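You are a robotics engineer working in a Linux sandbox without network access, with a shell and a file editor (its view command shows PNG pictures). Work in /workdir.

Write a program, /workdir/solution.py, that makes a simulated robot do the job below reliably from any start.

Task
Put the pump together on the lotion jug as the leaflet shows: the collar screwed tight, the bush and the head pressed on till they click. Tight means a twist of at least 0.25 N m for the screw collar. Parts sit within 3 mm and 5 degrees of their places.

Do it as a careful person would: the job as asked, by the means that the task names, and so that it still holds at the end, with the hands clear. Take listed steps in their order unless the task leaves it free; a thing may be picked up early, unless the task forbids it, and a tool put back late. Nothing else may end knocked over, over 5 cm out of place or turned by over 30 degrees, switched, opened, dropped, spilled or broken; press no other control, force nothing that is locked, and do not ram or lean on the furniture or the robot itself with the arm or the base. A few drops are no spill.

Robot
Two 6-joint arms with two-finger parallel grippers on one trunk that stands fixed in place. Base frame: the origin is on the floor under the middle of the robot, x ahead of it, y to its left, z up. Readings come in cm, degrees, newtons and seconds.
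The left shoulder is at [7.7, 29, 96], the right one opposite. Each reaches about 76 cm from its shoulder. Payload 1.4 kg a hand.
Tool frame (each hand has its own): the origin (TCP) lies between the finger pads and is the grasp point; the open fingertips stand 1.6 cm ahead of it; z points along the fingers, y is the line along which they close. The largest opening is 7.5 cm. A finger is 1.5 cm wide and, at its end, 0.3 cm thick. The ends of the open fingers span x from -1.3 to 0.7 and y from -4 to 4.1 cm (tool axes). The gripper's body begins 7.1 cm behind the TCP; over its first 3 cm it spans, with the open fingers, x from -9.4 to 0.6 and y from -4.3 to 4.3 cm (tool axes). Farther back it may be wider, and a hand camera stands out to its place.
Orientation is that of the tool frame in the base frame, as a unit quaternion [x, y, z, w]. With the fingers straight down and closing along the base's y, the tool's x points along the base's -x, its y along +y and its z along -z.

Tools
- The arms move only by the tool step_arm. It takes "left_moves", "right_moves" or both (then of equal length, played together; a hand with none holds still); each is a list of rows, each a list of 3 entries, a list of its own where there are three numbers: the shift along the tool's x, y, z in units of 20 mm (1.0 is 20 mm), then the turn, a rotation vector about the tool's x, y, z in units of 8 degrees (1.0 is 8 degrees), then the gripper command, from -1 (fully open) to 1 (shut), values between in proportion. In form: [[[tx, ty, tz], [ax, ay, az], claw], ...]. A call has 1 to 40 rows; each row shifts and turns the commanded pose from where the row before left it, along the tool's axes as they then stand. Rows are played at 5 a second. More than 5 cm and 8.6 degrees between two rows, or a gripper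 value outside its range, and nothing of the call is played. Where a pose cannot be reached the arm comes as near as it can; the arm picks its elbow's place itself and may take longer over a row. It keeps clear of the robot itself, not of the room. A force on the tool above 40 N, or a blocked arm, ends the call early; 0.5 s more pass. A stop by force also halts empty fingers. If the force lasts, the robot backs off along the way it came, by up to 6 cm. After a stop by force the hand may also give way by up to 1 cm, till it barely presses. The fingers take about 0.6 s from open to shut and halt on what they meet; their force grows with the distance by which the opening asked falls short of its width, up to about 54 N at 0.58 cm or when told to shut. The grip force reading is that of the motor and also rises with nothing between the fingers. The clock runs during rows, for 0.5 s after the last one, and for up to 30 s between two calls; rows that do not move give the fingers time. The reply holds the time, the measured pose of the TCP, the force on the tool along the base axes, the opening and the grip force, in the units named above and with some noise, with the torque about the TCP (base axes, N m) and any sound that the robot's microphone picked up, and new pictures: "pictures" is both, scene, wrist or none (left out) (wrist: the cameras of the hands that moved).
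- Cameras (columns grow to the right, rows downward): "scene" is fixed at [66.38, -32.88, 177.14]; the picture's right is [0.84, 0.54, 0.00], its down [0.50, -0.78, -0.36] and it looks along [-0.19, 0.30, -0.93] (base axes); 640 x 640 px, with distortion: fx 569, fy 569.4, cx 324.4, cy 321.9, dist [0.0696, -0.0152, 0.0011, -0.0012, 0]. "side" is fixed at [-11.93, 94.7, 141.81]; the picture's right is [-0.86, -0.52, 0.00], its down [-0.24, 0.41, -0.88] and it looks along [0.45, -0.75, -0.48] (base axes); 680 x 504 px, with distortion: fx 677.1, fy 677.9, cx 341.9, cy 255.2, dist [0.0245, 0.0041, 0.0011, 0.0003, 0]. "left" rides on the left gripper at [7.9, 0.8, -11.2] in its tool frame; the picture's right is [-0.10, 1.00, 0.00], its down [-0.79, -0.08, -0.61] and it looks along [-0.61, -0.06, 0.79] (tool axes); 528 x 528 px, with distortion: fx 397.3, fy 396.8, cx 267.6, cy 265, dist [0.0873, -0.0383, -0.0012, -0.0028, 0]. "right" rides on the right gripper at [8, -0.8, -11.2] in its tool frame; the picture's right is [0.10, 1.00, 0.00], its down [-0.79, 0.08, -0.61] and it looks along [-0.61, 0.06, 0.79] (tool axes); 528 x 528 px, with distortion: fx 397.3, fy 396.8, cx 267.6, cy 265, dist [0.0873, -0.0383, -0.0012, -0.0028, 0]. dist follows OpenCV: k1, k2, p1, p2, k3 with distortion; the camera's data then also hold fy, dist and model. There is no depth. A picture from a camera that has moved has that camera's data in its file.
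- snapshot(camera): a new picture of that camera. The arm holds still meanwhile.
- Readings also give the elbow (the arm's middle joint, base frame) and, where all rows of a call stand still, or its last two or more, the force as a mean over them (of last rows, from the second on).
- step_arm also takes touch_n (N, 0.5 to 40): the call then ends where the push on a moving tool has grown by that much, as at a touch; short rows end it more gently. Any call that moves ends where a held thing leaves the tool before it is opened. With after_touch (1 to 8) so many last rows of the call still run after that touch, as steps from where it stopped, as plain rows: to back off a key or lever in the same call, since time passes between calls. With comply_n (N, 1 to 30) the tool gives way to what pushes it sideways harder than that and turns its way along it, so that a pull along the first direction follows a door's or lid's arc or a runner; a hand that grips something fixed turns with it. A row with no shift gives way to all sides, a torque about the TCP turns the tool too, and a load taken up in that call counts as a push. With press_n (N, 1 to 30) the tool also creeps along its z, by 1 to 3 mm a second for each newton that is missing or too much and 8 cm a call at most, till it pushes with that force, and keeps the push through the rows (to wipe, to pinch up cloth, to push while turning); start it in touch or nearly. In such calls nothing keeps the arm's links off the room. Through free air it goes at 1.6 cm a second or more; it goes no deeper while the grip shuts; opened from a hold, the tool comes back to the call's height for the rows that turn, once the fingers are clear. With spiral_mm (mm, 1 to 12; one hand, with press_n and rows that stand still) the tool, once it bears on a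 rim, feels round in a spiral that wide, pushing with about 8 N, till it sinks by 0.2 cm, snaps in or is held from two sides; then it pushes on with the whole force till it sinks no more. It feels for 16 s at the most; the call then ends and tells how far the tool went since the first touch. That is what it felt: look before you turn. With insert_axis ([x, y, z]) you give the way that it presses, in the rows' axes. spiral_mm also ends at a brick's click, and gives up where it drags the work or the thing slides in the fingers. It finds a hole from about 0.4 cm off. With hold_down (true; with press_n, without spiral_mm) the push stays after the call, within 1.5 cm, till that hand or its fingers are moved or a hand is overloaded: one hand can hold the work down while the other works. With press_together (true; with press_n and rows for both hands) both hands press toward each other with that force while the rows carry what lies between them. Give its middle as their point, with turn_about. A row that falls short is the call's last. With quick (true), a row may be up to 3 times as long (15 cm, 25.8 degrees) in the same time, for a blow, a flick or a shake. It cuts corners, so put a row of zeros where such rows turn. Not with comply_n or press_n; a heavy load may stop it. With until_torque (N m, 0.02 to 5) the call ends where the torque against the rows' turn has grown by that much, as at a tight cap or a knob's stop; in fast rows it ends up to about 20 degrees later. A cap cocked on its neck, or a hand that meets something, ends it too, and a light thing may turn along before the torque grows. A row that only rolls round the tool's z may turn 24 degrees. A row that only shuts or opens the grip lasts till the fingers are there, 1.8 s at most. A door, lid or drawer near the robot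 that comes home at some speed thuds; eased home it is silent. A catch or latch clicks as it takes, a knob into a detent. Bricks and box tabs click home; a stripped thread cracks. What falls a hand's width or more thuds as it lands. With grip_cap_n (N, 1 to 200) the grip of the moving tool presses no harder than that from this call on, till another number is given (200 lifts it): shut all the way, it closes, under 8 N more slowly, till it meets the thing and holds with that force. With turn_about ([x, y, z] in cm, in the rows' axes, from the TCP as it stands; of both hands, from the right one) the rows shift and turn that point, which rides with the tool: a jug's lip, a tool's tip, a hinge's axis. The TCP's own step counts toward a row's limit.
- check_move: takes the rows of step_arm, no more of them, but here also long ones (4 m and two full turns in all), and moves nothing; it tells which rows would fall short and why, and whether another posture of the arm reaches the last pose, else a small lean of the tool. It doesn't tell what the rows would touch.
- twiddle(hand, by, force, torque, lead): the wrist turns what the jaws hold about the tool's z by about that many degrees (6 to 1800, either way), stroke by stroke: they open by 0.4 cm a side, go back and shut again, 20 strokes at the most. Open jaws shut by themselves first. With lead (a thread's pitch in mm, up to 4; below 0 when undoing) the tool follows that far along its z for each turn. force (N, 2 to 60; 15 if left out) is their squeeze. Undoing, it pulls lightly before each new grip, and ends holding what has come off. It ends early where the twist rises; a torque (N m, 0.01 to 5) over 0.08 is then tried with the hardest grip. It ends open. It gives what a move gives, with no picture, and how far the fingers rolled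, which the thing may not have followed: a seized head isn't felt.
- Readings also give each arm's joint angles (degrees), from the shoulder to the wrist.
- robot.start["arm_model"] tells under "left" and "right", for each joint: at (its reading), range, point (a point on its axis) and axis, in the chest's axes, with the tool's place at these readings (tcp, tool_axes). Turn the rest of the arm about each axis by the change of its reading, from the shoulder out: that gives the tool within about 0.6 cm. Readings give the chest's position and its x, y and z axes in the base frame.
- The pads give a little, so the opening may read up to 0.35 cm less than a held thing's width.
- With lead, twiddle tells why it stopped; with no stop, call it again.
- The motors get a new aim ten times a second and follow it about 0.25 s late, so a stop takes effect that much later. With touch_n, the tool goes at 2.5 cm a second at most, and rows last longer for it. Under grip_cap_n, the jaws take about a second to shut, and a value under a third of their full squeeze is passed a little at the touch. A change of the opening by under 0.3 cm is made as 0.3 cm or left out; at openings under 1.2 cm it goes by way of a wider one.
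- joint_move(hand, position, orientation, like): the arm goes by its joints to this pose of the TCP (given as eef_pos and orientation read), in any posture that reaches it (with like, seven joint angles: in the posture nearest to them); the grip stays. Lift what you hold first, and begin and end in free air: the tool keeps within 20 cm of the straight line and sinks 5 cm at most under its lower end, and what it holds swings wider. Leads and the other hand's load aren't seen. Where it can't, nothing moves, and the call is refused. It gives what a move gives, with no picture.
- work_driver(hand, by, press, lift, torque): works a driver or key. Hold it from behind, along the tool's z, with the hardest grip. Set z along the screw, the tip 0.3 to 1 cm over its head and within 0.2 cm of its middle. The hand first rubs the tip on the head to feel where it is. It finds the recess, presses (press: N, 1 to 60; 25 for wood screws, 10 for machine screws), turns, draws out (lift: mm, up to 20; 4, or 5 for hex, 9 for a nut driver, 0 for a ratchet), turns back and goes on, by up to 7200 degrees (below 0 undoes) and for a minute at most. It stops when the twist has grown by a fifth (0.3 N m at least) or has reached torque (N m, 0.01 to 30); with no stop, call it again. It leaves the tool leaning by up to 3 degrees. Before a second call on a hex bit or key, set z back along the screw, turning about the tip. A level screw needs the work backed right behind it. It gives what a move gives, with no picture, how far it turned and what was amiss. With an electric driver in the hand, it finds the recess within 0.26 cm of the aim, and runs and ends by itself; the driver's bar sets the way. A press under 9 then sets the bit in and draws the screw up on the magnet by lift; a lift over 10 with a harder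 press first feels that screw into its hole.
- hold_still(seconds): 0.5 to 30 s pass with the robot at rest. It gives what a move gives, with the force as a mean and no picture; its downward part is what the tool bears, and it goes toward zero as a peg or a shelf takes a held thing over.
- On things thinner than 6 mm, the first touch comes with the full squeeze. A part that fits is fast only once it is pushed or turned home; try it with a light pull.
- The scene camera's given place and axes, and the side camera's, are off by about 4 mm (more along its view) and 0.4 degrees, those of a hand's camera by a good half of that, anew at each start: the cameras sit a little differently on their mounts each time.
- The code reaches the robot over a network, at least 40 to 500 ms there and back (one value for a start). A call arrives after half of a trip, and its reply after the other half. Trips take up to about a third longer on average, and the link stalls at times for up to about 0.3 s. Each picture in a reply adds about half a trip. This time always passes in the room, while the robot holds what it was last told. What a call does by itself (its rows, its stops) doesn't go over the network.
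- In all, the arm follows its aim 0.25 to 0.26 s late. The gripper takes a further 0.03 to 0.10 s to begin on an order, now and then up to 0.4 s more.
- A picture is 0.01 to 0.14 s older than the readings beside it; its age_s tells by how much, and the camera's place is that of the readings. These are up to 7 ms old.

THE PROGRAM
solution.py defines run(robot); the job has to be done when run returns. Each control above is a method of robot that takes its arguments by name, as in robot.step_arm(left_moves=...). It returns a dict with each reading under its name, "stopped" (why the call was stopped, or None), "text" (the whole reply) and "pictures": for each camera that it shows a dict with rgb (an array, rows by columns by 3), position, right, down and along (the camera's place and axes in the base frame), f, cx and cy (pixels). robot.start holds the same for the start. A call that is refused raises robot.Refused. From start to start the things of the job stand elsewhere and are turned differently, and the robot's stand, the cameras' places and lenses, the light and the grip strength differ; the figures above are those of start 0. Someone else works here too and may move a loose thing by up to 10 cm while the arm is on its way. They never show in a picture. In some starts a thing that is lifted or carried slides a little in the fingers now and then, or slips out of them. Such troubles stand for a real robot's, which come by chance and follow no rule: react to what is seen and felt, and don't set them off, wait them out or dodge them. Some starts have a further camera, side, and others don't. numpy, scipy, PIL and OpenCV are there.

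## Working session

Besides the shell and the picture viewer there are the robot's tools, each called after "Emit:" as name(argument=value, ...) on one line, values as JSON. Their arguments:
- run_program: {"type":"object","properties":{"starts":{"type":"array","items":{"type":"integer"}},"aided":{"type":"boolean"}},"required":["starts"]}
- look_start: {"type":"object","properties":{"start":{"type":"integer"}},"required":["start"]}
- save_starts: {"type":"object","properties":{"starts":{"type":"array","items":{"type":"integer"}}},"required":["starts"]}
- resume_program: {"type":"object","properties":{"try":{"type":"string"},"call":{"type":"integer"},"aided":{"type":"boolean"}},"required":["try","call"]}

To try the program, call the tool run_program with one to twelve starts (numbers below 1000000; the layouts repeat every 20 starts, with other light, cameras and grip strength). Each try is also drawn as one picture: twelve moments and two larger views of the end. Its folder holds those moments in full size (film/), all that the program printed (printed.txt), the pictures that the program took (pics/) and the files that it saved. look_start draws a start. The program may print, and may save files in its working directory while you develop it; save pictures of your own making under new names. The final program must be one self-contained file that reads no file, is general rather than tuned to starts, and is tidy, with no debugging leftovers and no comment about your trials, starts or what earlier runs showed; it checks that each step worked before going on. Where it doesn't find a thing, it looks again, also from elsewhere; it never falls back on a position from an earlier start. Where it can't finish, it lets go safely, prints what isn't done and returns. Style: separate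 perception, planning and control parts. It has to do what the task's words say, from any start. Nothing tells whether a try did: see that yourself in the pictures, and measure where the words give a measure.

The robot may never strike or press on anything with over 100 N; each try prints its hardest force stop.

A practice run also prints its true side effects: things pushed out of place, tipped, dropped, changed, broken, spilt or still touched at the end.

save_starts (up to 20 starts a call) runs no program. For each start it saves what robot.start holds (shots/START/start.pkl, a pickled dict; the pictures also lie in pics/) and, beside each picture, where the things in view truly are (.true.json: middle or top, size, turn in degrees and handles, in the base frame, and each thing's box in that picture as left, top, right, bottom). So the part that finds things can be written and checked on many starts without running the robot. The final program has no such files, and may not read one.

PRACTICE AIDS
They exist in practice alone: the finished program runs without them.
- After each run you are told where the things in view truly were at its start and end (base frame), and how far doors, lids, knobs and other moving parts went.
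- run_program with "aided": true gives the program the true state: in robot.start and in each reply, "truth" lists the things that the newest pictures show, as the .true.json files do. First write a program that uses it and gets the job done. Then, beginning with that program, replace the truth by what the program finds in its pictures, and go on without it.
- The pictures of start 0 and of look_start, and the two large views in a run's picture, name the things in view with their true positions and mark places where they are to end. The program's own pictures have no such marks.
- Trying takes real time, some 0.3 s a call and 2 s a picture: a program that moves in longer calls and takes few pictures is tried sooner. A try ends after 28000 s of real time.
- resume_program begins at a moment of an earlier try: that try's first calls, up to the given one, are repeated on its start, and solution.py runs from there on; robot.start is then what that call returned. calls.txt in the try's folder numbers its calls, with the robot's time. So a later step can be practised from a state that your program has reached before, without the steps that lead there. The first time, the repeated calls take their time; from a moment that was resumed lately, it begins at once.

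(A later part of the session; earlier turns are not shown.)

```bash
cd /workdir; cat src/s_looking.py src/b_parts.py src/c_kinematics.py
```

```text
# ======================================================================================
# The job 1: looking
# ======================================================================================

def observe(cell, hand):
    """Brings the scene up to date from a hand's camera. Gives the view, and what it found to be there or gone."""
    scene, view = cell.scene, cell.look(hand)
    if hand not in scene.registered and not view.register():
        raise Setback(f"the {hand} camera does not make out the workplace")
    scene.registered.add(hand)
    seen = view.study(scene.things())
    furniture = [seen[name] for name in FURNITURE]
    if False in furniture:
        jug = scene.pose("jug")
        find_workplace(cell.look("scene"))
        if size(gap(jug, scene.pose("jug"))[:3]) > 1.0:
            raise Setback("the jug has been moved")
        if furniture.count(False) > max(1, furniture.count(True)):
            scene.belief.distrust(hand)
            scene.registered.remove(hand)
            raise Setback(f"the {hand} camera has lost its bearings")
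    for name, there in seen.items():
        if there is False and scene.is_loose(name) and find_part(view, name):
            seen[name] = True
    return view, seen


def look_at(cell, hand, point, distance, lean=10, swing=0):
    """Takes a hand's camera to where it sees the point, and enters the missing parts that it shows."""
    cell.park(other(hand))
    goal = plan_view(cell.scene, hand, point, distance, lean, swing)
    if goal is None:
        return None
    cell.arms[hand].travel(goal)
    view = observe(cell, hand)[0]
    for name in PARTS:
        if not cell.scene.knows(name):
            find_part(view, name)
    return view


def overviews(cell):
    """Views of the whole table: from the fixed cameras with the arms here or there, then from the hands."""
    for spot in PARKS:
        for hand in HANDS:
            cell.park(hand, spot)
        for source in cell.scene.fixed_cameras:
            yield cell.look(source)
    for hand, side in zip(HANDS, SIDES):
        cell.arms[hand].go_to(frame([34, 16 * side, 112]) @ pointing(-20 * side * DEG, 0))
        yield cell.look(hand)
        cell.park(hand)


def survey(cell):
    """Finds the furniture, ties both hands' cameras to it, and looks over the boards."""
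    scene = cell.scene
    for hand in HANDS:
        for spot in PARKS:
            cell.park(hand, spot)
            if cell.look(hand).calibrate():
                break
    if not any(find_workplace(view) for view in overviews(cell)):
        raise Setback("the jug, its holder, the leaflet and the boards were not all found")
    for hand, name in zip(HANDS, BOARDS):
        jug, middle = apply(scene.pose("jug"), [0, 0, -2]), scene.pose(name)[:3, 3]
        for point, distance, lean in ((jug, 26, 15), (middle + [8, 0, 0], 30, 10), (middle - [7, 0, 0], 30, 0)):
            with suppress(Setback):
                look_at(cell, hand, point, distance, lean)
    for name in PARTS:
        if not scene.knows(name):
            search_table(cell, name)


def places_to_search(cell, name):
    """Where a part was last seen, where the fixed cameras show its colour, and then all the table."""
    scene = cell.scene
    if name in scene.last_seen:
        yield np.r_[scene.last_seen[name][:2], TABLE + 1]
    for hand in HANDS:
        cell.park(hand)
    for source in scene.fixed_cameras:
        yield from likely_spots(cell.look(source), name)[:4]
    grid = table_grid((scene.front_edge() + 8, 82), (-56, 57), 16, 1.0).reshape(-1, 3)
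    yield from sorted(grid, key=lambda point: (point[1] < 0, point[0], point[1]))


def nearer_hand(scene, point):
    return HANDS[int(point[1] < scene.pose("jug")[1, 3] * 0.5)]


def search_table(cell, name, swing=0):
    for point in places_to_search(cell, name):
        with suppress(Setback):
            look_at(cell, nearer_hand(cell.scene, point), point, 27, swing=swing)
        if cell.scene.knows(name):
            return True
    return False


def search(cell, name):
    """Finds a part whose place is not known: on the jug if it was last seen there, else on the table."""
    scene, neck = cell.scene, cell.scene.pose("jug")[:3, 3]
    off_axis = size((scene.last_seen[name] - neck)[:2]) if name in scene.last_seen else np.inf
    for hand in HANDS if off_axis < 3 else ():
        view = look_at(cell, hand, neck + 2 * UP, 18, 20)
        if view and find_on_jug([view], name, poses_on_jug(scene, name, clear_height(scene, name))):
            return
    for swing in (0, 50, -50):
        if search_table(cell, name, swing):
            return
        if PARTS[name].sunk and off_axis < 1.2:
            return enter_seated(scene, name)
    raise Impasse(f"the {name} is nowhere to be seen")


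def poses_on_jug(scene, name, highest, yaws=range(0, 360, 20)):
    """The poses in which a part may have come to rest on the jug's axis."""
    part, seat = PARTS[name], seat_pose(scene, name)
    heights = [0.0] if part.form == "ball" else {0.0, *np.arange(part.waits, highest + 0.5, 0.5)}
    seats = [seat @ spin(yaw * DEG) for yaw in yaws] if part.form == "keyed" else [seat]
    return [lifted(pose, height) for pose in seats for height in heights]


def enter_seated(scene, name):
    scene.belief.put(name, inv(scene.pose("jug")) @ seat_pose(scene, name), doubts(name, 0.1, 2, rolled=True), "jug")


def take_stations(cell, hand, tools, point):
    """Brings a hand to the first of the poses, and the other to where it sees the point, clear of all of them."""
    scene, arm = cell.scene, cell.arms[hand]
    cell.park(other(hand))
    arm.go_to(tools[0])
    busy = np.vstack([bulk(scene, hand, q, arm.opening + 1) for q in arm.model.solve(np.array(tools))[0]])
    goal = plan_view(scene, other(hand), point, 17, other_bulk=busy)
    if goal is not None:
        cell.arms[other(hand)].travel(goal)
# ======================================================================================
# Geometry: the pump's parts, the things around them, and the hand
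# ======================================================================================

TABLE = 74.0
BOARD_THICKNESS = 0.8
NECK_HEIGHT = 12.6


def tube(inner, outer, height, x=0.0, y=0.0):
    return Lathe([(inner, 0), (outer, 0), (outer, height), (inner, height)], frame([x, y, 0]))


def rounded_square(half, corner, z):
    t = np.linspace(0, np.pi / 2, 7)
    arc = half - corner + corner * np.column_stack([np.cos(t), np.sin(t)])
    return [(sx * x, sy * y, z) for x, y in arc for sx in (1, -1) for sy in (1, -1)]


def board(*fixtures):
    return Shape([box((-12.75, 12.75), (-12.75, 12.75), (-BOARD_THICKNESS, 0)), *fixtures], 0.2, 1.0)


BOARDS = ("left board", "right board")
FURNITURE = {
    "holder": Shape([box((-7.48, 7.48), (-7.48, 7.48), (0, 3))], 0.2, 1.0),
    "left board": board(tube(0.53, 1.05, 3.4, 6, -6), tube(1.4, 1.88, 0.47, 6, 5), tube(0, 0.79, 1.1, -4, 8),
                        tube(0.39, 0.7, 0.6, -8, 1), box((-9.2, -4.8), (-8.56, -8.04), (0, 0.8)),
                        box((-9.2, -4.8), (-5.96, -5.44), (0, 0.8))),
    "right board": board(tube(0, 0.84, 1.1, 7, -5.5), tube(0.32, 0.64, 0.6, -8, -0.5)),
    "leaflet": Shape([Hull([(x, y, z) for x, z in ((-9.65, 0), (9.65, 0), (3.8, 26.5)) for y in (-21, 21)])], 0.4, 3.0),
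    "jug": Shape([Lathe([(1.73, -2.5), (2.13, -2.5), (2.13, -2.29), (2.6, -2.29), (2.6, -1.93), (2.13, -1.93),
                         (2.13, 0), (1.73, 0)]),
                  Hull(rounded_square(5.18, 2.25, -11.5) + rounded_square(5.18, 2.25, -4.0)
                       + rounded_square(5.06, 2.25, -3.1) + rounded_square(2.8, 2.7, -2.4))], 0.12, 0.6),
}


# Ranges of tint: the logarithms of red over green, of blue over green, and of brightness.
PAINTS = {
    "red": ((0.3, 1.3), (-0.28, 0.05), (-1.6, 0.3)),
    "orange": ((0.2, 1.0), (-1.5, -0.3), (-1.8, 0.4)),
    "blue": ((-0.9, -0.08), (0.22, 1.1), (-1.5, 0.2)),
    "teal": ((-1.3, -0.3), (-0.16, 0.12), (-2.0, 0.2)),
    "white": ((-0.03, 0.08), (-0.09, 0.04), (-0.5, 1.0)),
    "grey": ((-0.035, 0.06), (-0.06, 0.04), (-1.1, 0.25)),
    "steel": ((-0.045, 0.1), (-0.12, 0.03), (-1.2, 0.8)),
    "black": ((-0.05, 0.08), (-0.07, 0.05), (-3.0, -0.65)),
}
TABLE_COLOUR, BOARD_COLOUR = np.array([0.86, 1.0, 0.91]), np.array([0.61, 0.68, 0.73])
UPRIGHT, UPSIDE_DOWN, LYING = (0, 0, -1), (0, 0, 1), (1, 0, 0)


@dataclass(frozen=True)
class Part:
    """A part in its own frame: z is up once it is fitted, and x is its front, if it has one."""
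    shape: Shape
    paint: str
    rests: tuple                # the directions that can point down while it lies loose
    onto: str                   # the thing that centres it
    seat: float                 # height of its origin above the jug's rim, once fitted
    meets: float                # height above its seat at which it meets what is fitted already
    let_go: tuple               # heights above its seat at which the fingers may let go, the best first
    grips: tuple                # (height, width) where the pads may take it, the best first
    safe: float = None          # height above its seat from which it can only slide home, where it has to be lowered
    form: str = "round"         # "round", "ball", or "keyed" where its front has to face the label
    reversible: bool = False    # either end may be up
    squeeze: float = 30.0       # N
    waits: float = 0.0          # height above its seat at which it rests until it is pressed or screwed home
    wall: float = 0.0           # where it is to be taken by its wall: how far that is from its axis
    play: float = 0.09          # how far off the axis it may come down
    pressed_at: float = None    # where it is to be pressed home: the opening between the fingertips that press
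    flange: tuple = ()          # (height, radius down to which the fingertips may reach, thickness)
    sunk: bool = False          # it is out of sight once fitted
    sway: float = 180.0         # how far round from its front or back the fingers may come, in degrees


PARTS = {
    "gasket": Part(
        Shape([Lathe([(1.69, -0.15), (2.2, -0.15), (2.2, 0.15), (1.69, 0.15)])], 0.08, 0.2),
        paint="red", rests=(UPRIGHT,),
        onto="jug", seat=0.15, meets=0.0, let_go=(0.4, 0.55, 0.7), grips=((0.0, 0.6),), reversible=True, squeeze=12.0, wall=1.9, play=0.13),
    "barrel": Part(
        Shape([Lathe([(0, -6.05), (0.39, -6.05), (0.5, -5.94), (0.5, -2.12), (1.6, -1.14), (1.6, 4.75), (2.2, 4.75),
                      (2.2, 5.05), (1.6, 5.05), (1.6, 6.05), (1.45, 6.05), (1.35, 5.95), (1.35, -0.9), (0, -2.0)])]),
        paint="white", rests=((1, 0, -0.1), UPRIGHT, UPSIDE_DOWN),
        onto="jug", seat=-4.45, meets=6.05, safe=5.75, let_go=(2.8, 3.4, 4.0, 4.6), grips=((3.2, 3.2), (2.2, 3.2), (0.5, 3.2), (-4.0, 1.0)),
        flange=(4.9, 1.77, 0.3), play=0.12),
    "steel ball": Part(
        Shape([sphere(0.7)], 0.06, 0.15),
        paint="steel", rests=(UPRIGHT,),
        onto="barrel", seat=-5.4, meets=7.0, let_go=(7.9, 8.2), grips=((0.0, 1.4),), form="ball", squeeze=12.0, sunk=True, play=0.2),
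    "spring": Part(
        Shape([Coil(1.16, 4.34, 0.16, 9, 0.75)]),
        paint="steel", rests=(UPRIGHT, LYING),
        onto="barrel", seat=-3.2, meets=7.05, safe=6.3, let_go=(4.8, 5.3, 5.8), grips=((1.2, 2.5),), reversible=True, squeeze=12.0, sunk=True, play=0.11),
    "piston": Part(
        Shape([Lathe([(0, -3.5), (1.1, -3.5), (1.3, -3.3), (1.3, -2.37), (1.19, -2.25), (0.9, -2.25), (0.9, 3.5),
                      (0.65, 3.5), (0.65, 1.5), (0, 1.5)])]),
        paint="grey", rests=(UPRIGHT, (1, 0, 0.07), UPSIDE_DOWN),
        onto="barrel", seat=2.5, meets=2.6, safe=1.8, let_go=(0.2, 0.7), grips=((1.6, 1.8), (0.4, 1.8))),
    "bush": Part(
        Shape([Lathe([(0.95, -0.9), (1.22, -0.9), (1.3, -0.82), (1.3, -0.07), (1.59, -0.07), (1.59, 0.82),
                      (1.51, 0.9), (0.95, 0.9)])], 0.08, 0.2),
        paint="teal", rests=(UPRIGHT, UPSIDE_DOWN, (1, 0, -0.39), LYING),
        onto="piston", seat=1.67, meets=5.2, safe=4.3, let_go=(0.7, 1.2, 2.0), grips=((0.42, 3.2),), waits=0.17, pressed_at=2.15),
    "collar": Part(
        Shape([Lathe([(2.3, -1.15), (2.7, -1.15), (2.7, 1.03), (2.58, 1.15), (1.65, 1.15), (1.65, 0.9), (2.3, 0.9)])]),
        paint="black", rests=(UPRIGHT, UPSIDE_DOWN, LYING),
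        onto="barrel", seat=-0.25, meets=2.0, safe=1.5, let_go=(1.0,), grips=((0.1, 5.4),), waits=0.95, play=0.11),
    "blue ball": Part(
        Shape([sphere(0.6)], 0.06, 0.15),
        paint="blue", rests=(UPRIGHT,),
        onto="piston", seat=5.2, meets=0.8, let_go=(1.4, 1.55, 1.7), grips=((0.0, 1.2),), form="ball", squeeze=12.0, play=0.13),
    "clip": Part(
        Shape([Lathe([(0.955, -0.98), (1.28, -0.98), (1.28, 0.98), (0.955, 0.98)], slot=0.8),
               box((-2.37, -1.1), (-0.125, 0.125), (-0.98, 0.98))], 0.08, 0.2),
        paint="orange", rests=(UPRIGHT, (-0.49, 0.87, 0), (1, 0, 0)),
        onto="piston", seat=3.55, meets=3.45, safe=2.5, let_go=(0.15, 0.6), grips=((0.2, 2.56),), form="keyed", reversible=True, sway=31.0),
    "head": Part(
        Shape([Lathe([(0.93, -1.4), (1.25, -1.4), (1.25, 0.3), (1.88, 0.3), (1.88, 1.19), (1.2, 1.37), (0, 1.45),
                      (0, 0.1), (0.93, 0.1)]),
               rod(0.42, (1.5, 0, 0.81), (4.56, 0, 0.68)), rod(0.42, (4.46, 0, 0.78), (5.2, 0, -0.29))]),
        paint="black", rests=(UPRIGHT, (0.07, 0, 1), (0.23, 0.91, -0.35), (0.23, -0.91, -0.35), (0.29, 0.85, 0.4), (0.29, -0.85, 0.4)),
        onto="piston", seat=6.12, meets=1.3, safe=1.1, let_go=(0.0,), grips=((0.75, 3.76), (-0.65, 2.5)), form="keyed", waits=0.6, pressed_at=0.0),
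}
SHAPES = {**FURNITURE, **{name: part.shape for name, part in PARTS.items()}}
PAINTED = {"leaflet": "white", **{name: part.paint for name, part in PARTS.items()}}


def finger(side):
    """One finger in the tool's frame, with its pad in the plane y = 0."""
    tip = [(0.67, 0, 1.46), (0.67, 0.27, 1.46), (-0.41, 0, 1.46), (-0.41, 0.27, 1.46), (-1.55, 0.01, 0.3)]
    middle = [(0.67, 0.03, -1), (0.57, 0.77, -1), (-2.5, 0.03, -1), (-1.9, 0.6, -1)]
    root = [(0.67, 0.33, -6.1), (0.7, 2.32, -5.1), (0.7, 2.32, -6.1), (-6.8, 0.33, -6.1), (-4.5, 2.2, -6.1)]
    return Shape([Hull(np.array(points) * [1, side, 1]) for points in (tip + middle, middle + root)], 0.1, 0.35)


SIDES = (1, -1)
FINGERS = [finger(side) for side in SIDES]
PALM = Shape([box((-9.5, 0.75), (-5.6, 5.6), (-10.0, -6.6)), box((-9.5, -3.5), (-5.6, 5.6), (-6.7, -4.8)),
              rod(3.6, (-4.4, 0, -10), (-4.4, 0, -23))], 1.0, 1.5)
CAMERA_BODY = Shape([box((-1.6, 1.6), (-1.6, 1.6), (-3.4, -0.1))], 1.0, 1.0)
LIMB = Shape([rod(4.2, (0, 0, -2), (0, 0, 28))], 2.0, 3.0)
WIDEST, FINGERTIP = 7.5, 1.46
# ======================================================================================
# Geometry: the arms
# ======================================================================================

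HANDS = ("left", "right")
JOINTS = [0, 1, 3, 4, 5, 6]
ACROSS = np.array([0.0, 1.0, 0.0])
TIGHTEST_ELBOW = 156 * DEG      # beyond this the wrist comes too near the shoulder
ROOM_PER_CM = 4.5 * DEG         # what spare reach is worth, against a joint's spare travel


def other(hand):
    return HANDS[hand == "left"]


def tool_pose(reply, hand):
    return frame(reply[hand + "_eef_pos"], Rotation.from_quat(reply[hand + "_orientation"]).as_matrix())


def joint_angles(reply, hand):
    return np.array(reply[hand + "_joint angles"], float)[JOINTS] * DEG


def pointing(azimuth, lean):
    """The tool's frame with the fingers down, swung toward the azimuth by the lean."""
    return spin(azimuth) @ spin(-lean, ACROSS) @ np.diag([-1.0, 1, -1, 1])


class Chain:
    """An arm's kinematics as its motors know them: a yaw, three pitches, a sway and a roll."""

    def __init__(self, model, chest):
        self.zero = np.array(model["at"])[JOINTS] * DEG
        self.limits = np.array(model["range"])[JOINTS].T * DEG
        self.limits[1, 2] = min(self.limits[1, 2], TIGHTEST_ELBOW)
        self.points = apply(chest, np.array(model["point"])[JOINTS])
        self.axes = unit(np.array(model["axis"])[JOINTS]) @ chest[:3, :3].T
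        self.tool = chest @ frame(model["tcp"], Rotation.from_matrix(np.array(model["tool_axes"]).T).as_matrix())
        self.base = self.points[0]
        self.cross = np.array([skew(axis) for axis in self.axes])
        self.cross2 = self.cross @ self.cross
        self.plane = frame(self.base, rot(UP * turn_onto(UP, ACROSS, self.axes[1])))
        reach = np.linalg.lstsq(self.axes[4:].T * [1, -1], self.points[5] - self.points[4], rcond=None)[0]
        self.wrist = self.points[4] + reach[0] * self.axes[4]

    def links(self, q):
        """The tool's pose, and a point on and the direction of each joint's axis."""
        angle = (q - self.zero)[:, None, None]
        steps = np.tile(np.eye(4), (6, 1, 1))
        steps[:, :3, :3] += np.sin(angle) * self.cross + (1 - np.cos(angle)) * self.cross2
        steps[:, :3, 3] = self.points - np.einsum("nij,nj->ni", steps[:, :3, :3], self.points)
        for i in range(1, 6):
            steps[i] = steps[i - 1] @ steps[i]
        rotations = steps[:, :3, :3]
        return (steps[5] @ self.tool, np.einsum("nij,nj->ni", rotations, self.points) + steps[:, :3, 3],
                np.einsum("nij,nj->ni", rotations, self.axes))

    def pose(self, q):
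        return self.links(q)[0]

    def jacobian(self, q):
        pose, points, axes = self.links(q)
        return np.hstack([np.cross(axes, pose[:3, 3] - points), axes]).T

    def solve(self, poses, offsets=0.0):
        """Joint angles for one pose or a stack of them, and the angle left to the nearest limit."""
        moved = inv(self.plane) @ poses @ inv(self.tool)
        wrist = moved[..., :3, :3] @ self.wrist + moved[..., :3, 3]
        yaw = np.arctan2(wrist[..., 1], wrist[..., 0])
        turned = turns(UP, -yaw) @ moved[..., :3, :3] @ self.plane[:3, :3]
        sway_axis, roll_axis = self.axes[4:] @ self.plane[:3, :3]
        aim = turned @ roll_axis
        sway = np.arcsin(np.clip(aim[..., 1], -1, 1)) - np.arcsin(roll_axis[1])
        sway = sway * np.sign(np.cross(sway_axis, roll_axis)[1])
        pitch = turn_onto(ACROSS, turns(sway_axis, sway) @ roll_axis, aim)
        rest = turns(sway_axis, -sway) @ turns(ACROSS, -pitch) @ turned
        roll = turn_onto(roll_axis, sway_axis, rest @ sway_axis)

        spots = apply(inv(self.plane), [*self.points[1:4], self.wrist]) @ [1, 0, -1j]
        upper, fore, last = np.diff(spots)
        span = np.hypot(wrist[..., 0], wrist[..., 1]) - 1j * wrist[..., 2] - spots[0] - last * np.exp(1j * pitch)
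        cosine = (np.abs(span) ** 2 - abs(upper) ** 2 - abs(fore) ** 2) / (2 * abs(upper * fore))
        bend = np.arccos(np.clip(cosine, -1, 1))
        elbow = bend - np.angle(fore / upper)
        shoulder = np.angle(span / (upper + fore * np.exp(1j * elbow)))
        changes = [yaw * self.axes[0, 2], shoulder, elbow, pitch - shoulder - elbow, sway, roll]
        q = wrap(self.zero + np.stack(changes, -1) - offsets)
        room = np.minimum(q - self.limits[0], self.limits[1] - q).min(-1)
        return q, np.minimum(room, (abs(upper) + abs(fore) - np.abs(span) - 0.2) * ROOM_PER_CM)
```

```bash
cd /workdir; cat src/f_scene.py src/g_finder.py
```

```text
# ======================================================================================
# Perception 3: the scene, kept up to date from readings and pictures
# ======================================================================================

FARTHEST = 48.0     # how far away a hand's camera can still make out a part


def lens(hand):
    return hand + " camera"


def tilt(pose):
    return angle_between(pose[:3, 2], UP)


def table_grid(xs, ys, spacing, height=0.0):
    return np.stack(np.meshgrid(np.arange(*xs, spacing), np.arange(*ys, spacing), TABLE + height, indexing="ij"), -1)[:, :, 0]


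def shiny(name):
    return PAINTED.get(name) == "steel"


def doubts(name, shift, turn_degrees, rolled=False):
    """A covariance in a thing's own axes, without the turns that do not show. The spring's roll does show."""
    form = PARTS[name].form if name in PARTS else "keyed"
    degrees = np.broadcast_to(turn_degrees, 3) * ([form != "ball"] * 2 + [form == "keyed" or name == "spring"])
    return spread(shift, [*degrees[:2], 100 if rolled and name == "spring" else degrees[2]])


def shown(name, covariance):
    mask = np.sign(doubts(name, 1, 1))
    return mask @ covariance @ mask


def level_doubts(name, pose, shift, turn_degrees):
    """Like doubts, for a thing that slides and turns on a level surface."""
    covariance = restated(spread((shift, shift, 0.02), (0.2, 0.2, turn_degrees)), inv(pose))
    return shown(name, covariance) + doubts(name, 0, 0, rolled=True)


class Scene:
    """Where everything is, as far as it has been seen."""

    def __init__(self, start):
        self.belief, self.openings, self.mounts, self.whites = Belief(), {}, {}, {}
        self.registered, self.last_seen, self.sounds = set(), {}, []
        self.fixed_cameras = [source for source in ("scene", "side") if source in start["pictures"]]
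        chest = frame(start["chest position"], Rotation.from_matrix(np.array(start["chest axes"]).T).as_matrix())
        for hand in HANDS:
            reading = tool_pose(start, hand)
            self.belief.add_arm(hand, ArmErrors(Chain(start["arm_model"][hand], chest), reading))
            self.mounts[hand] = inv(reading) @ Picture(start["pictures"][hand]).told_pose
            self.belief.put(lens(hand), self.mounts[hand], spread(0.22, 0.25), hand)
            self.openings[hand] = start[hand + "_grip_width"]
        for source in self.fixed_cameras:
            self.belief.put(lens(source), Picture(start["pictures"][source]).told_pose, spread((0.5, 0.5, 0.9), 0.5))
        self.arms = self.belief.arms

    def note(self, reply):
        for hand in HANDS:
            before = self.arms[hand].q
            self.arms[hand].read(tool_pose(reply, hand))
            self.belief.arm_moved(hand, np.maximum(np.abs(self.arms[hand].q - before) - 0.08 * DEG, 0))
            self.openings[hand] = reply[hand + "_grip_width"]
        if reply.get("heard"):
            self.sounds.append(reply["heard"])

    def lose(self, name):
        self.last_seen[name] = self.pose(name)[:3, 3]
        self.belief.forget(name)

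    def jolt(self):
        """Allows for the jug and the parts on it having been touched."""
        self.belief.loosen("jug", spread((0.05, 0.05, 0), (0, 0, 0.6)))
        for name in self.assembly()[1:]:
            self.belief.loosen(name, doubts(name, 0.04, 0.6))

    def pose(self, name):
        return self.belief.pose(name)

    def knows(self, name):
        return name in self.belief.poses

    def things(self, without=()):
        return [name for name in SHAPES if self.knows(name) and name not in without]

    def held_by(self, hand):
        return next((name for name in PARTS if self.belief.parents.get(name) == hand), None)

    def assembly(self):
        return ["jug"] + [name for name in PARTS if self.belief.parents.get(name) == "jug"]

    def is_loose(self, name):
        return name in PARTS and self.knows(name) and self.belief.parents[name] is None

    def slack(self, name):
        """How far a thing may have shifted unnoticed, as a covariance in its own axes."""
        parent = self.belief.parents[name]
        if parent in HANDS:
            held, spins = self.belief.poses[name], doubts(name, 0, (0, 0, 5), rolled=True)
            lever = carry(np.zeros(3), held[:3, 3])
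            between_pads = lever @ spread((0.4, 0.05, 0.4), (1.2, 7, 1.2)) @ lever.T
            return shown(name, restated(between_pads, inv(held))) + spins
        if parent is None and name != "holder":
            return level_doubts(name, self.pose(name), *((0.4, 7) if name in PARTS else (0.15 if name == "jug" else 0.4, 1.5)))
        return None

    def hand_solids(self, hand, tool=None, opening=None):
        """Fingers, palm and camera, as they are or as they would be."""
        tool, opening = (self.pose(hand), self.openings[hand]) if tool is None else (tool, opening)
        fingers = [(shape, tool @ frame([0, side * opening / 2, 0])) for shape, side in zip(FINGERS, SIDES)]
        return fingers + [(PALM, tool), (CAMERA_BODY, tool @ self.mounts[hand])]

    def arm_solids(self, hand):
        joints = self.arms[hand].chain.links(self.arms[hand].q)[1]
        limbs = [(LIMB, frame(a, rot_between(UP, b - a))) for a, b in zip(joints[1:3], joints[2:4])]
        return self.hand_solids(hand) + limbs

    def solids(self, without=()):
        return [(SHAPES[name], self.pose(name)) for name in self.things(without)]

    def lies_level(self, name, pose):
        """Whether a part at this pose is clear of all edges and things that could prop it up."""
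        points = apply(pose, SHAPES[name].corners)
        points = (points[:, None] + 0.4 * np.array([(1, 0, 0), (-1, 0, 0), (0, 1, 0), (0, -1, 0)])).reshape(-1, 3)
        floors = self.support(points)
        points[:, 2] = floors + 0.3
        return np.ptp(floors) == 0 and all(shape.distance(apply(inv(place), points)).min() > 0.1
                                           for shape, place in self.solids([name]))

    def front_edge(self):
        """The x before which no table is to be expected."""
        return min(self.pose(name)[0, 3] for name in BOARDS) - 17.0

    def support(self, points, fixtures=False):
        """The height of the table or board under each point, or of the board's fixtures too."""
        heights = np.full(np.shape(points)[:-1], TABLE)
        for name in filter(self.knows, BOARDS):
            local = apply(inv(self.pose(name)), points) * [1, 1, 0]
            for solid in SHAPES[name].solids[:None if fixtures else 1]:
                over = solid.distance(local + [0, 0, solid.centre[2]]) < 0
                heights[over] = TABLE + BOARD_THICKNESS + solid.centre[2] * 2 * (solid.centre[2] > 0)
        return heights


class View:
    """A picture together with the scene that it shows."""

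    def __init__(self, scene, source, data):
        self.scene, self.belief, self.source, self.camera = scene, scene.belief, source, lens(source)
        self.picture, self.supports = Picture(data), {}
        if source in HANDS:
            scene.arms[source].read(self.picture.told_pose @ inv(scene.mounts[source]))

    @property
    def pose(self):
        return self.belief.pose(self.camera)

    def hider(self, without=()):
        """A test for which points (in the camera's frame) lie behind something else."""
        solids = self.scene.solids(without)
        for hand in HANDS:
            solids += self.scene.hand_solids(hand)[:2] if hand == self.source else self.scene.arm_solids(hand)
        camera = self.pose
        solids = [(shape, inv(pose) @ camera) for shape, pose in solids]

        def hidden(points):
            behind = (points[:, 1] > 0.27 * points[:, 2]) & (self.source in HANDS)
            for shape, back in solids:
                if not behind.all():
                    behind[~behind] = shape.blocks(apply(back, points[~behind]), back[:3, 3])
            return behind
        return hidden

    def sees(self, points, without=()):
        """The pixels of points in the base frame, and which of them are in plain view."""
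        points = apply(inv(self.pose), points)
        pixels = self.picture.project(points)
        seen = (points[..., 2] > 3) & self.picture.holds(pixels)
        if seen.any():
            seen[seen] = ~self.hider(without)(points[seen])
        return pixels, seen

    @cached_property
    def tints(self):
        """The picture's colours against white, which is told from the table and the boards."""
        soft = cv2.GaussianBlur(self.picture.rgb.astype(np.float32), (0, 0), 1.0)
        ground = table_grid((32, 80), (-50, 50), 2.0).reshape(-1, 3)
        ground[:, 2] = self.scene.support(ground)
        pixels, seen = self.sees(ground)
        if seen.sum() > 60 or self.source not in self.scene.whites:
            colours = np.where(ground[seen, 2:] > TABLE, BOARD_COLOUR, TABLE_COLOUR)
            whites = sample(soft, pixels[seen]) / colours if seen.any() else soft.reshape(-1, 3) + 1
            self.scene.whites[self.source] = np.median(whites / whites[:, 1:2], 0) * np.percentile(whites[:, 1], 65)
        red, green, blue = cv2.split(np.log(soft / self.scene.whites[self.source].astype(np.float32) + 0.06))
        return np.dstack([red - green, blue - green, (red + green + blue) / 3])

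    def likeness(self, name, pixels):
        """How well the colours at these pixels suit a thing, from 0 to 1."""
        tints = sample(self.tints, pixels)
        low, high = np.array(PAINTS[PAINTED[name]]).T
        softness = np.array([0.022, 0.022, 0.12]) * (1 + np.maximum(-0.7 - tints[..., 2:], 0) * [2.5, 2.5, 0])
        return np.exp(-0.5 * np.sum(((tints - np.clip(tints, low, high)) / softness) ** 2, -1))

    def colour_shares(self, name, pose):
        """How much of what is seen inside a thing's outline, and just around it, has that thing's colour."""
        hidden, shares = self.hider([name]), []
        for points in silhouette(SHAPES[name], pose):
            pixels = self.picture.project(points)
            pixels = pixels[self.picture.holds(pixels) & ~hidden(points)]
            shares.append(float(self.likeness(name, pixels).mean()) if len(pixels) > 4 else 0.5)
        return shares

    def relief(self, name):
        return self.picture.wires if name == "spring" else self.picture.edges

    def fit(self, name, guess=None, covariance=None):
        if guess is None:
            guess, covariance = self.belief.between(self.camera, name)[0], self.belief.doubt(self.camera, name)
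        return Fitter(self.picture, self.relief(name), SHAPES[name], guess, covariance, self.hider([name])).best()

    def take_in(self, name, fit):
        distance, pixel = np.linalg.norm(fit.pose[:3, 3]), fit.pose[2, 3] / self.picture.focal[0]
        size = min(SHAPES[name].radius, 0.25 * distance)
        nuisance = spread(0.005 + 0.08 * abs(pixel), 0.2 * abs(pixel) / size / DEG)
        nuisance[:3, :3] += np.outer(fit.pose[:3, 3], fit.pose[:3, 3]) * (0.2 * pixel / size) ** 2
        self.belief.absorb(self.camera, name, fit, nuisance + (0 if self.source in HANDS else spread((0.35, 0.35, 2), 0.6)))

    def bears_out(self, name, fit):
        """Whether a fit is a true sight of the thing."""
        beyond_doubt = name not in PARTS or fit.support > 0.68 and fit.count > 100
        return (fit.support > (0.4 if shiny(name) else 0.47) and fit.surprise < 24 and fit.count >= 14
                and (beyond_doubt or self.colour_shares(name, fit.pose)[0] > 0.25))

    def measure(self, name):
        """Refines a known thing's pose. Gives True if it is there, False if not, None if one cannot tell."""
        guess, doubt = self.belief.between(self.camera, name)[0], self.belief.doubt(self.camera, name)
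        if name in PARTS and size(guess[:3, 3]) > FARTHEST:
            return None
        fit, slack = self.fit(name, guess, doubt), self.scene.slack(name)
        if fit.count < 14 or fit.share_seen < 0.2:
            return None
        seen = self.bears_out(name, fit)
        onlooker = name == self.scene.held_by(other(self.source))
        if slack is not None and not onlooker and (not seen or fit.support < 0.6):
            again = self.fit(name, guess, doubt + restated(slack, guess))
            if again.support > max(0.55, fit.support + 0.12) and self.bears_out(name, again):
                self.belief.loosen(name, slack)
                fit, seen = again, True
        self.supports[name] = fit.support * seen
        if seen:
            self.take_in(name, fit)
            return True
        gone = fit.count > 60 and fit.support < 0.35 if name in FURNITURE else self.colour_shares(name, guess)[0] < 0.2
        return False if gone and fit.share_seen > 0.5 else None

    def study(self, names):
        return {name: self.measure(name) for name in names if self.scene.knows(name)}

    def register(self):
        """Finds where the camera is while its arm's errors are unknown: most of the furniture has to agree."""
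        before = self.belief.saved()
        fits = {name: self.fit(name) for name in FURNITURE}
        for first in sorted(fits, key=lambda name: -fits[name].support * min(fits[name].count, 200)):
            seen = list(self.study(dict.fromkeys([first, *FURNITURE])).values())
            if seen.count(True) >= 2 + 2 * seen.count(False):
                return True
            self.belief.restore(before)
        return False

    def calibrate(self):
        """Finds from the empty fingers how the hand's camera sits on its mount."""
        half = self.scene.openings[self.source] / 2
        fingers = Shape([Hull(solid.corners() + [0, side * half, 0])
                         for shape, side in zip(FINGERS, SIDES) for solid in shape.solids], 0.1, 3.0)
        fingers.creased[:] = False
        guess, covariance = self.belief.between(self.camera, self.source)[0], self.belief.doubt(self.camera, self.source)
        fit = Fitter(self.picture, self.picture.edges, fingers, guess, covariance,
                     lambda points: points[:, 1] > 0.25 * points[:, 2]).best()
        if fit.support > 0.4:
            self.belief.absorb(self.camera, self.source, fit, spread(0.015, 0.08))
        return fit.support > 0.4
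# ======================================================================================
# Perception 4: finding things whose place is not known
# ======================================================================================

def line_score(relief, pixels, normals, weights, blur):
    """How well outlines (rows of pixels) lie on the picture's lines, from 0 to 1."""
    nearness = relief.near_line(blur)
    spots = np.clip(pixels + 0.5, 0, np.array(nearness.shape[:0:-1]) - 1).astype(np.int32)
    return nearness[direction_bin(normals), spots[..., 1], spots[..., 0]] @ (weights / weights.sum() / 255)


def find_furniture(view, name, height, xs, ys):
    """Searches a range of the table for a thing that stands about square to the robot."""
    back, ranked = inv(view.pose), []
    middle = np.array([np.mean(xs), np.mean(ys), TABLE + height])
    shifts = table_grid(xs, ys, 0.7, height).reshape(-1, 3) - middle
    for yaw in np.arange(-21, 22, 3) * DEG:
        pose = back @ frame(middle) @ spin(yaw)
        outline = Outline(view.picture, SHAPES[name], pose, most=120)
        if len(outline) > 20:
            pixels = view.picture.project(apply(pose, outline.points) + (shifts @ back[:3, :3].T)[:, None])
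            scores = line_score(view.picture.edges, pixels, outline.seen_at(pose)[1], outline.weights, 2)
            ranked += [(-scores[k], *(middle + shifts[k]), yaw) for k in np.argsort(-scores)[:8]]
    found = []
    for _, *place, yaw in distinct(np.array(sorted(ranked)), [0, 1, 1, 0, 12], 1.5, 4):
        guess = back @ frame(place) @ spin(yaw)
        doubt = restated(spread((0.6, 0.6, 0.02), (0.02, 0.02, 2.5)), guess) + spread((0, 0, 0.6), 0)
        fit = view.fit(name, guess, doubt)
        if fit.support > 0.5 and fit.share_seen > 0.3 and (name not in PAINTED or view.colour_shares(name, fit.pose)[0] > 0.4):
            found.append((fit, frame(place) @ spin(yaw)))
    if found:
        fit, pose = max(found, key=lambda each: each[0].support)
        view.belief.put(name, pose, spread((3, 3, 0.01), (0.01, 0.01, 5)))
        view.take_in(name, fit)
    return bool(found)


def find_workplace(view):
    """Finds the jug, then its holder, the leaflet and the boards, unless they still stand where they stood."""
    scene = view.scene

    def unknown(name):
        return not scene.knows(name) or view.measure(name) is False

    if unknown("jug") and not find_furniture(view, "jug", NECK_HEIGHT, (30, 62), (-22, 22)) and not scene.knows("jug"):
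        return False
    x, y = scene.pose("jug")[:2, 3]
    for name, height, xs, ys in (("holder", 0, (-1.5, 1.5), (-1.5, 1.5)), ("leaflet", 0, (27, 45), (-18, 18)),
                                 ("left board", BOARD_THICKNESS, (-14, 16), (16, 44)),
                                 ("right board", BOARD_THICKNESS, (-14, 16), (-44, -16))):
        if unknown(name):
            find_furniture(view, name, height, np.add(xs, x), np.add(ys, y))
    return all(map(scene.knows, FURNITURE))


def likely_spots(view, name):
    """Points just over the table where the picture has a patch of a part's colour, the most promising first."""
    cell, radius = 0.3, min(SHAPES[name].radius, 3.0)
    grid = table_grid((view.scene.front_edge(), 90), (-62, 62), cell, 1.5)
    free = view.sees(grid[::2, ::2], [name])[1].astype(np.uint8)
    free = cv2.erode(free, np.ones((2, 2))).repeat(2, 0).repeat(2, 1)[:grid.shape[0], :grid.shape[1]]
    likeness = view.likeness(name, view.picture.project(apply(inv(view.pose), grid)))
    score = (cv2.GaussianBlur(likeness * free, (0, 0), 0.55 * radius / cell)
             - 1.3 * cv2.GaussianBlur(likeness, (0, 0), 1.8 * radius / cell))
    peaks = (score > 0.03) & (score == cv2.dilate(score, np.ones((7, 7))))
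    return list(distinct(grid[peaks][np.argsort(-score[peaks])], 1, radius + 0.5, 6 if radius < 1.5 else 3))


def resting_poses(name):
    """The ways in which a part can lie on a level surface, with its middle over the origin."""
    part = PARTS[name]
    for down in part.rests:
        pose = frame(R=rot_between(down, -UP)) @ frame(-part.shape.centre)
        pose[2, 3] -= apply(pose, part.shape.corners)[:, 2].min()
        alike = part.form == "ball" or part.form == "round" and down in (UPRIGHT, UPSIDE_DOWN)
        for yaw in np.linspace(0, 2 * np.pi, 1 if alike else 12 + int(3 * part.shape.radius), endpoint=False):
            yield spin(yaw) @ pose


def guesses_at(view, name, spot):
    """Resting poses near a spot, each with how well it suits the picture's colours and lines."""
    shape, picture, back, eye = SHAPES[name], view.picture, inv(view.pose), view.pose[:3, 3]
    reach, floor = 0.5 * shape.radius + 0.2, float(view.scene.support(spot))
    shifts = np.array([(x, y, 0) for x, y in product(np.linspace(-reach, reach, 11), repeat=2)])
    moves = (shifts @ back[:3, :3].T)[:, None]
    blur = 2 if reach / 5 * picture.focal[0] / size(spot - eye) < 3 else 4
    for rest in resting_poses(name):
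        middle = eye + (spot - eye) * (floor + apply(rest, shape.centre)[2] - eye[2]) / (spot[2] - eye[2])
        pose = frame([*middle[:2], floor]) @ rest
        inside, around = (view.likeness(name, picture.project(points[::len(points) // 50 + 1] + moves)).mean(1)
                          for points in silhouette(shape, back @ pose))
        if (inside - around).max() > 0.15 and len(outline := Outline(picture, shape, back @ pose, most=70)) > 10:
            pixels = picture.project(apply(back @ pose, outline.points) + moves)
            lines = line_score(view.relief(name), pixels, outline.seen_at(back @ pose)[1], outline.weights, blur)
            score = lines + inside - around
            yield score.max(), frame(shifts[score.argmax()]) @ pose


def ways_to_lie(view, name, pose):
    """A guessed pose moved along the line of sight onto what is under it, level or propped up, with its doubts."""
    points, sight = apply(pose, SHAPES[name].skin[:, 0]), view.pose[:3, 3] - pose[:3, 3]
    floors = np.unique(view.scene.support(points, fixtures=True))

    def resting_at(floor):
        return frame(sight / sight[2] * (floor - points[:, 2].min())) @ pose

    for floor in floors[:3]:
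        yield resting_at(floor), level_doubts(name, pose, 0.4, 8), 0.06
    if not view.scene.lies_level(name, pose) or PARTS[name].form == "keyed" and tilt(pose) > 0.01:
        yield resting_at(floors[0] + 0.3), doubts(name, 0.4, 8, rolled=True), 0.0


def sightings(view, name):
    """The fits of a loose part that a picture bears out, each with its worth, its guess and that guess's doubts."""
    spots = [spot for spot in likely_spots(view, name) if size(spot - view.pose[:3, 3]) < FARTHEST]
    guesses = sorted((guess for spot in spots for guess in guesses_at(view, name, spot)), key=lambda guess: -guess[0])
    for pose, slack, bonus in [way for score, pose in guesses[:6] if score > 0.8 * guesses[0][0]
                               for way in ways_to_lie(view, name, pose)]:
        guess = inv(view.pose) @ pose
        covariance = restated(slack + doubts(name, 0.15, 0.7), guess)
        fit = view.fit(name, guess, covariance)
        if fit.support < 0.35:
            continue
        fit = view.fit(name, fit.pose, covariance / 4)
        inside, around = view.colour_shares(name, fit.pose)
        strain = gap(guess, fit.pose) @ np.linalg.pinv(covariance) @ gap(guess, fit.pose)
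        points = apply(view.pose @ fit.pose, SHAPES[name].skin[:, 0])
        sunk = np.mean(view.scene.support(points, fixtures=True) > points[:, 2] + 0.3)
        if (fit.support > (0.45 if shiny(name) else 0.62) and inside > max(0.3, (3.5 if shiny(name) else 1.8) * around)
                and strain < 18 and fit.count > 14 and fit.share_seen > 0.7 and fit.share_framed > 0.85):
            yield fit.support + 0.7 * (inside - around) - 0.004 * strain - sunk + bonus, fit, pose, slack


def find_part(view, name, beat=0.0):
    """Searches a picture for a loose part, and enters it in the scene if a fit beats the support given."""
    better = [sighting for sighting in sightings(view, name) if sighting[1].support > beat]
    _, fit, pose, slack = max(better, key=lambda sighting: sighting[0], default=[None] * 4)
    if fit is not None:
        view.belief.put(name, pose, slack + level_doubts(name, pose, 2.0, 30))
        view.take_in(name, fit)
        view.measure(name)
    return fit is not None


def find_on_jug(views, name, poses):
    """Enters a part as resting on the jug, at the one of the poses that the pictures best bear out, if any."""
    belief, slack = views[0].belief, doubts(name, (0.15, 0.15, 0.25), (3, 3, 8), rolled=True)

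    def worth(view, pose):
        guess = inv(view.pose) @ pose
        fit = view.fit(name, guess, restated(slack, guess))
        return min(fit.count / 80, 1) * (fit.support - 0.4 if view.bears_out(name, fit) else -0.15)

    scores = [sum(worth(view, pose) for view in views) for pose in poses]
    if max(scores) > 0.04:
        belief.put(name, inv(belief.pose("jug")) @ poses[np.argmax(scores)], slack, "jug")
        for view in views:
            view.measure(name)
    return max(scores) > 0.04
```

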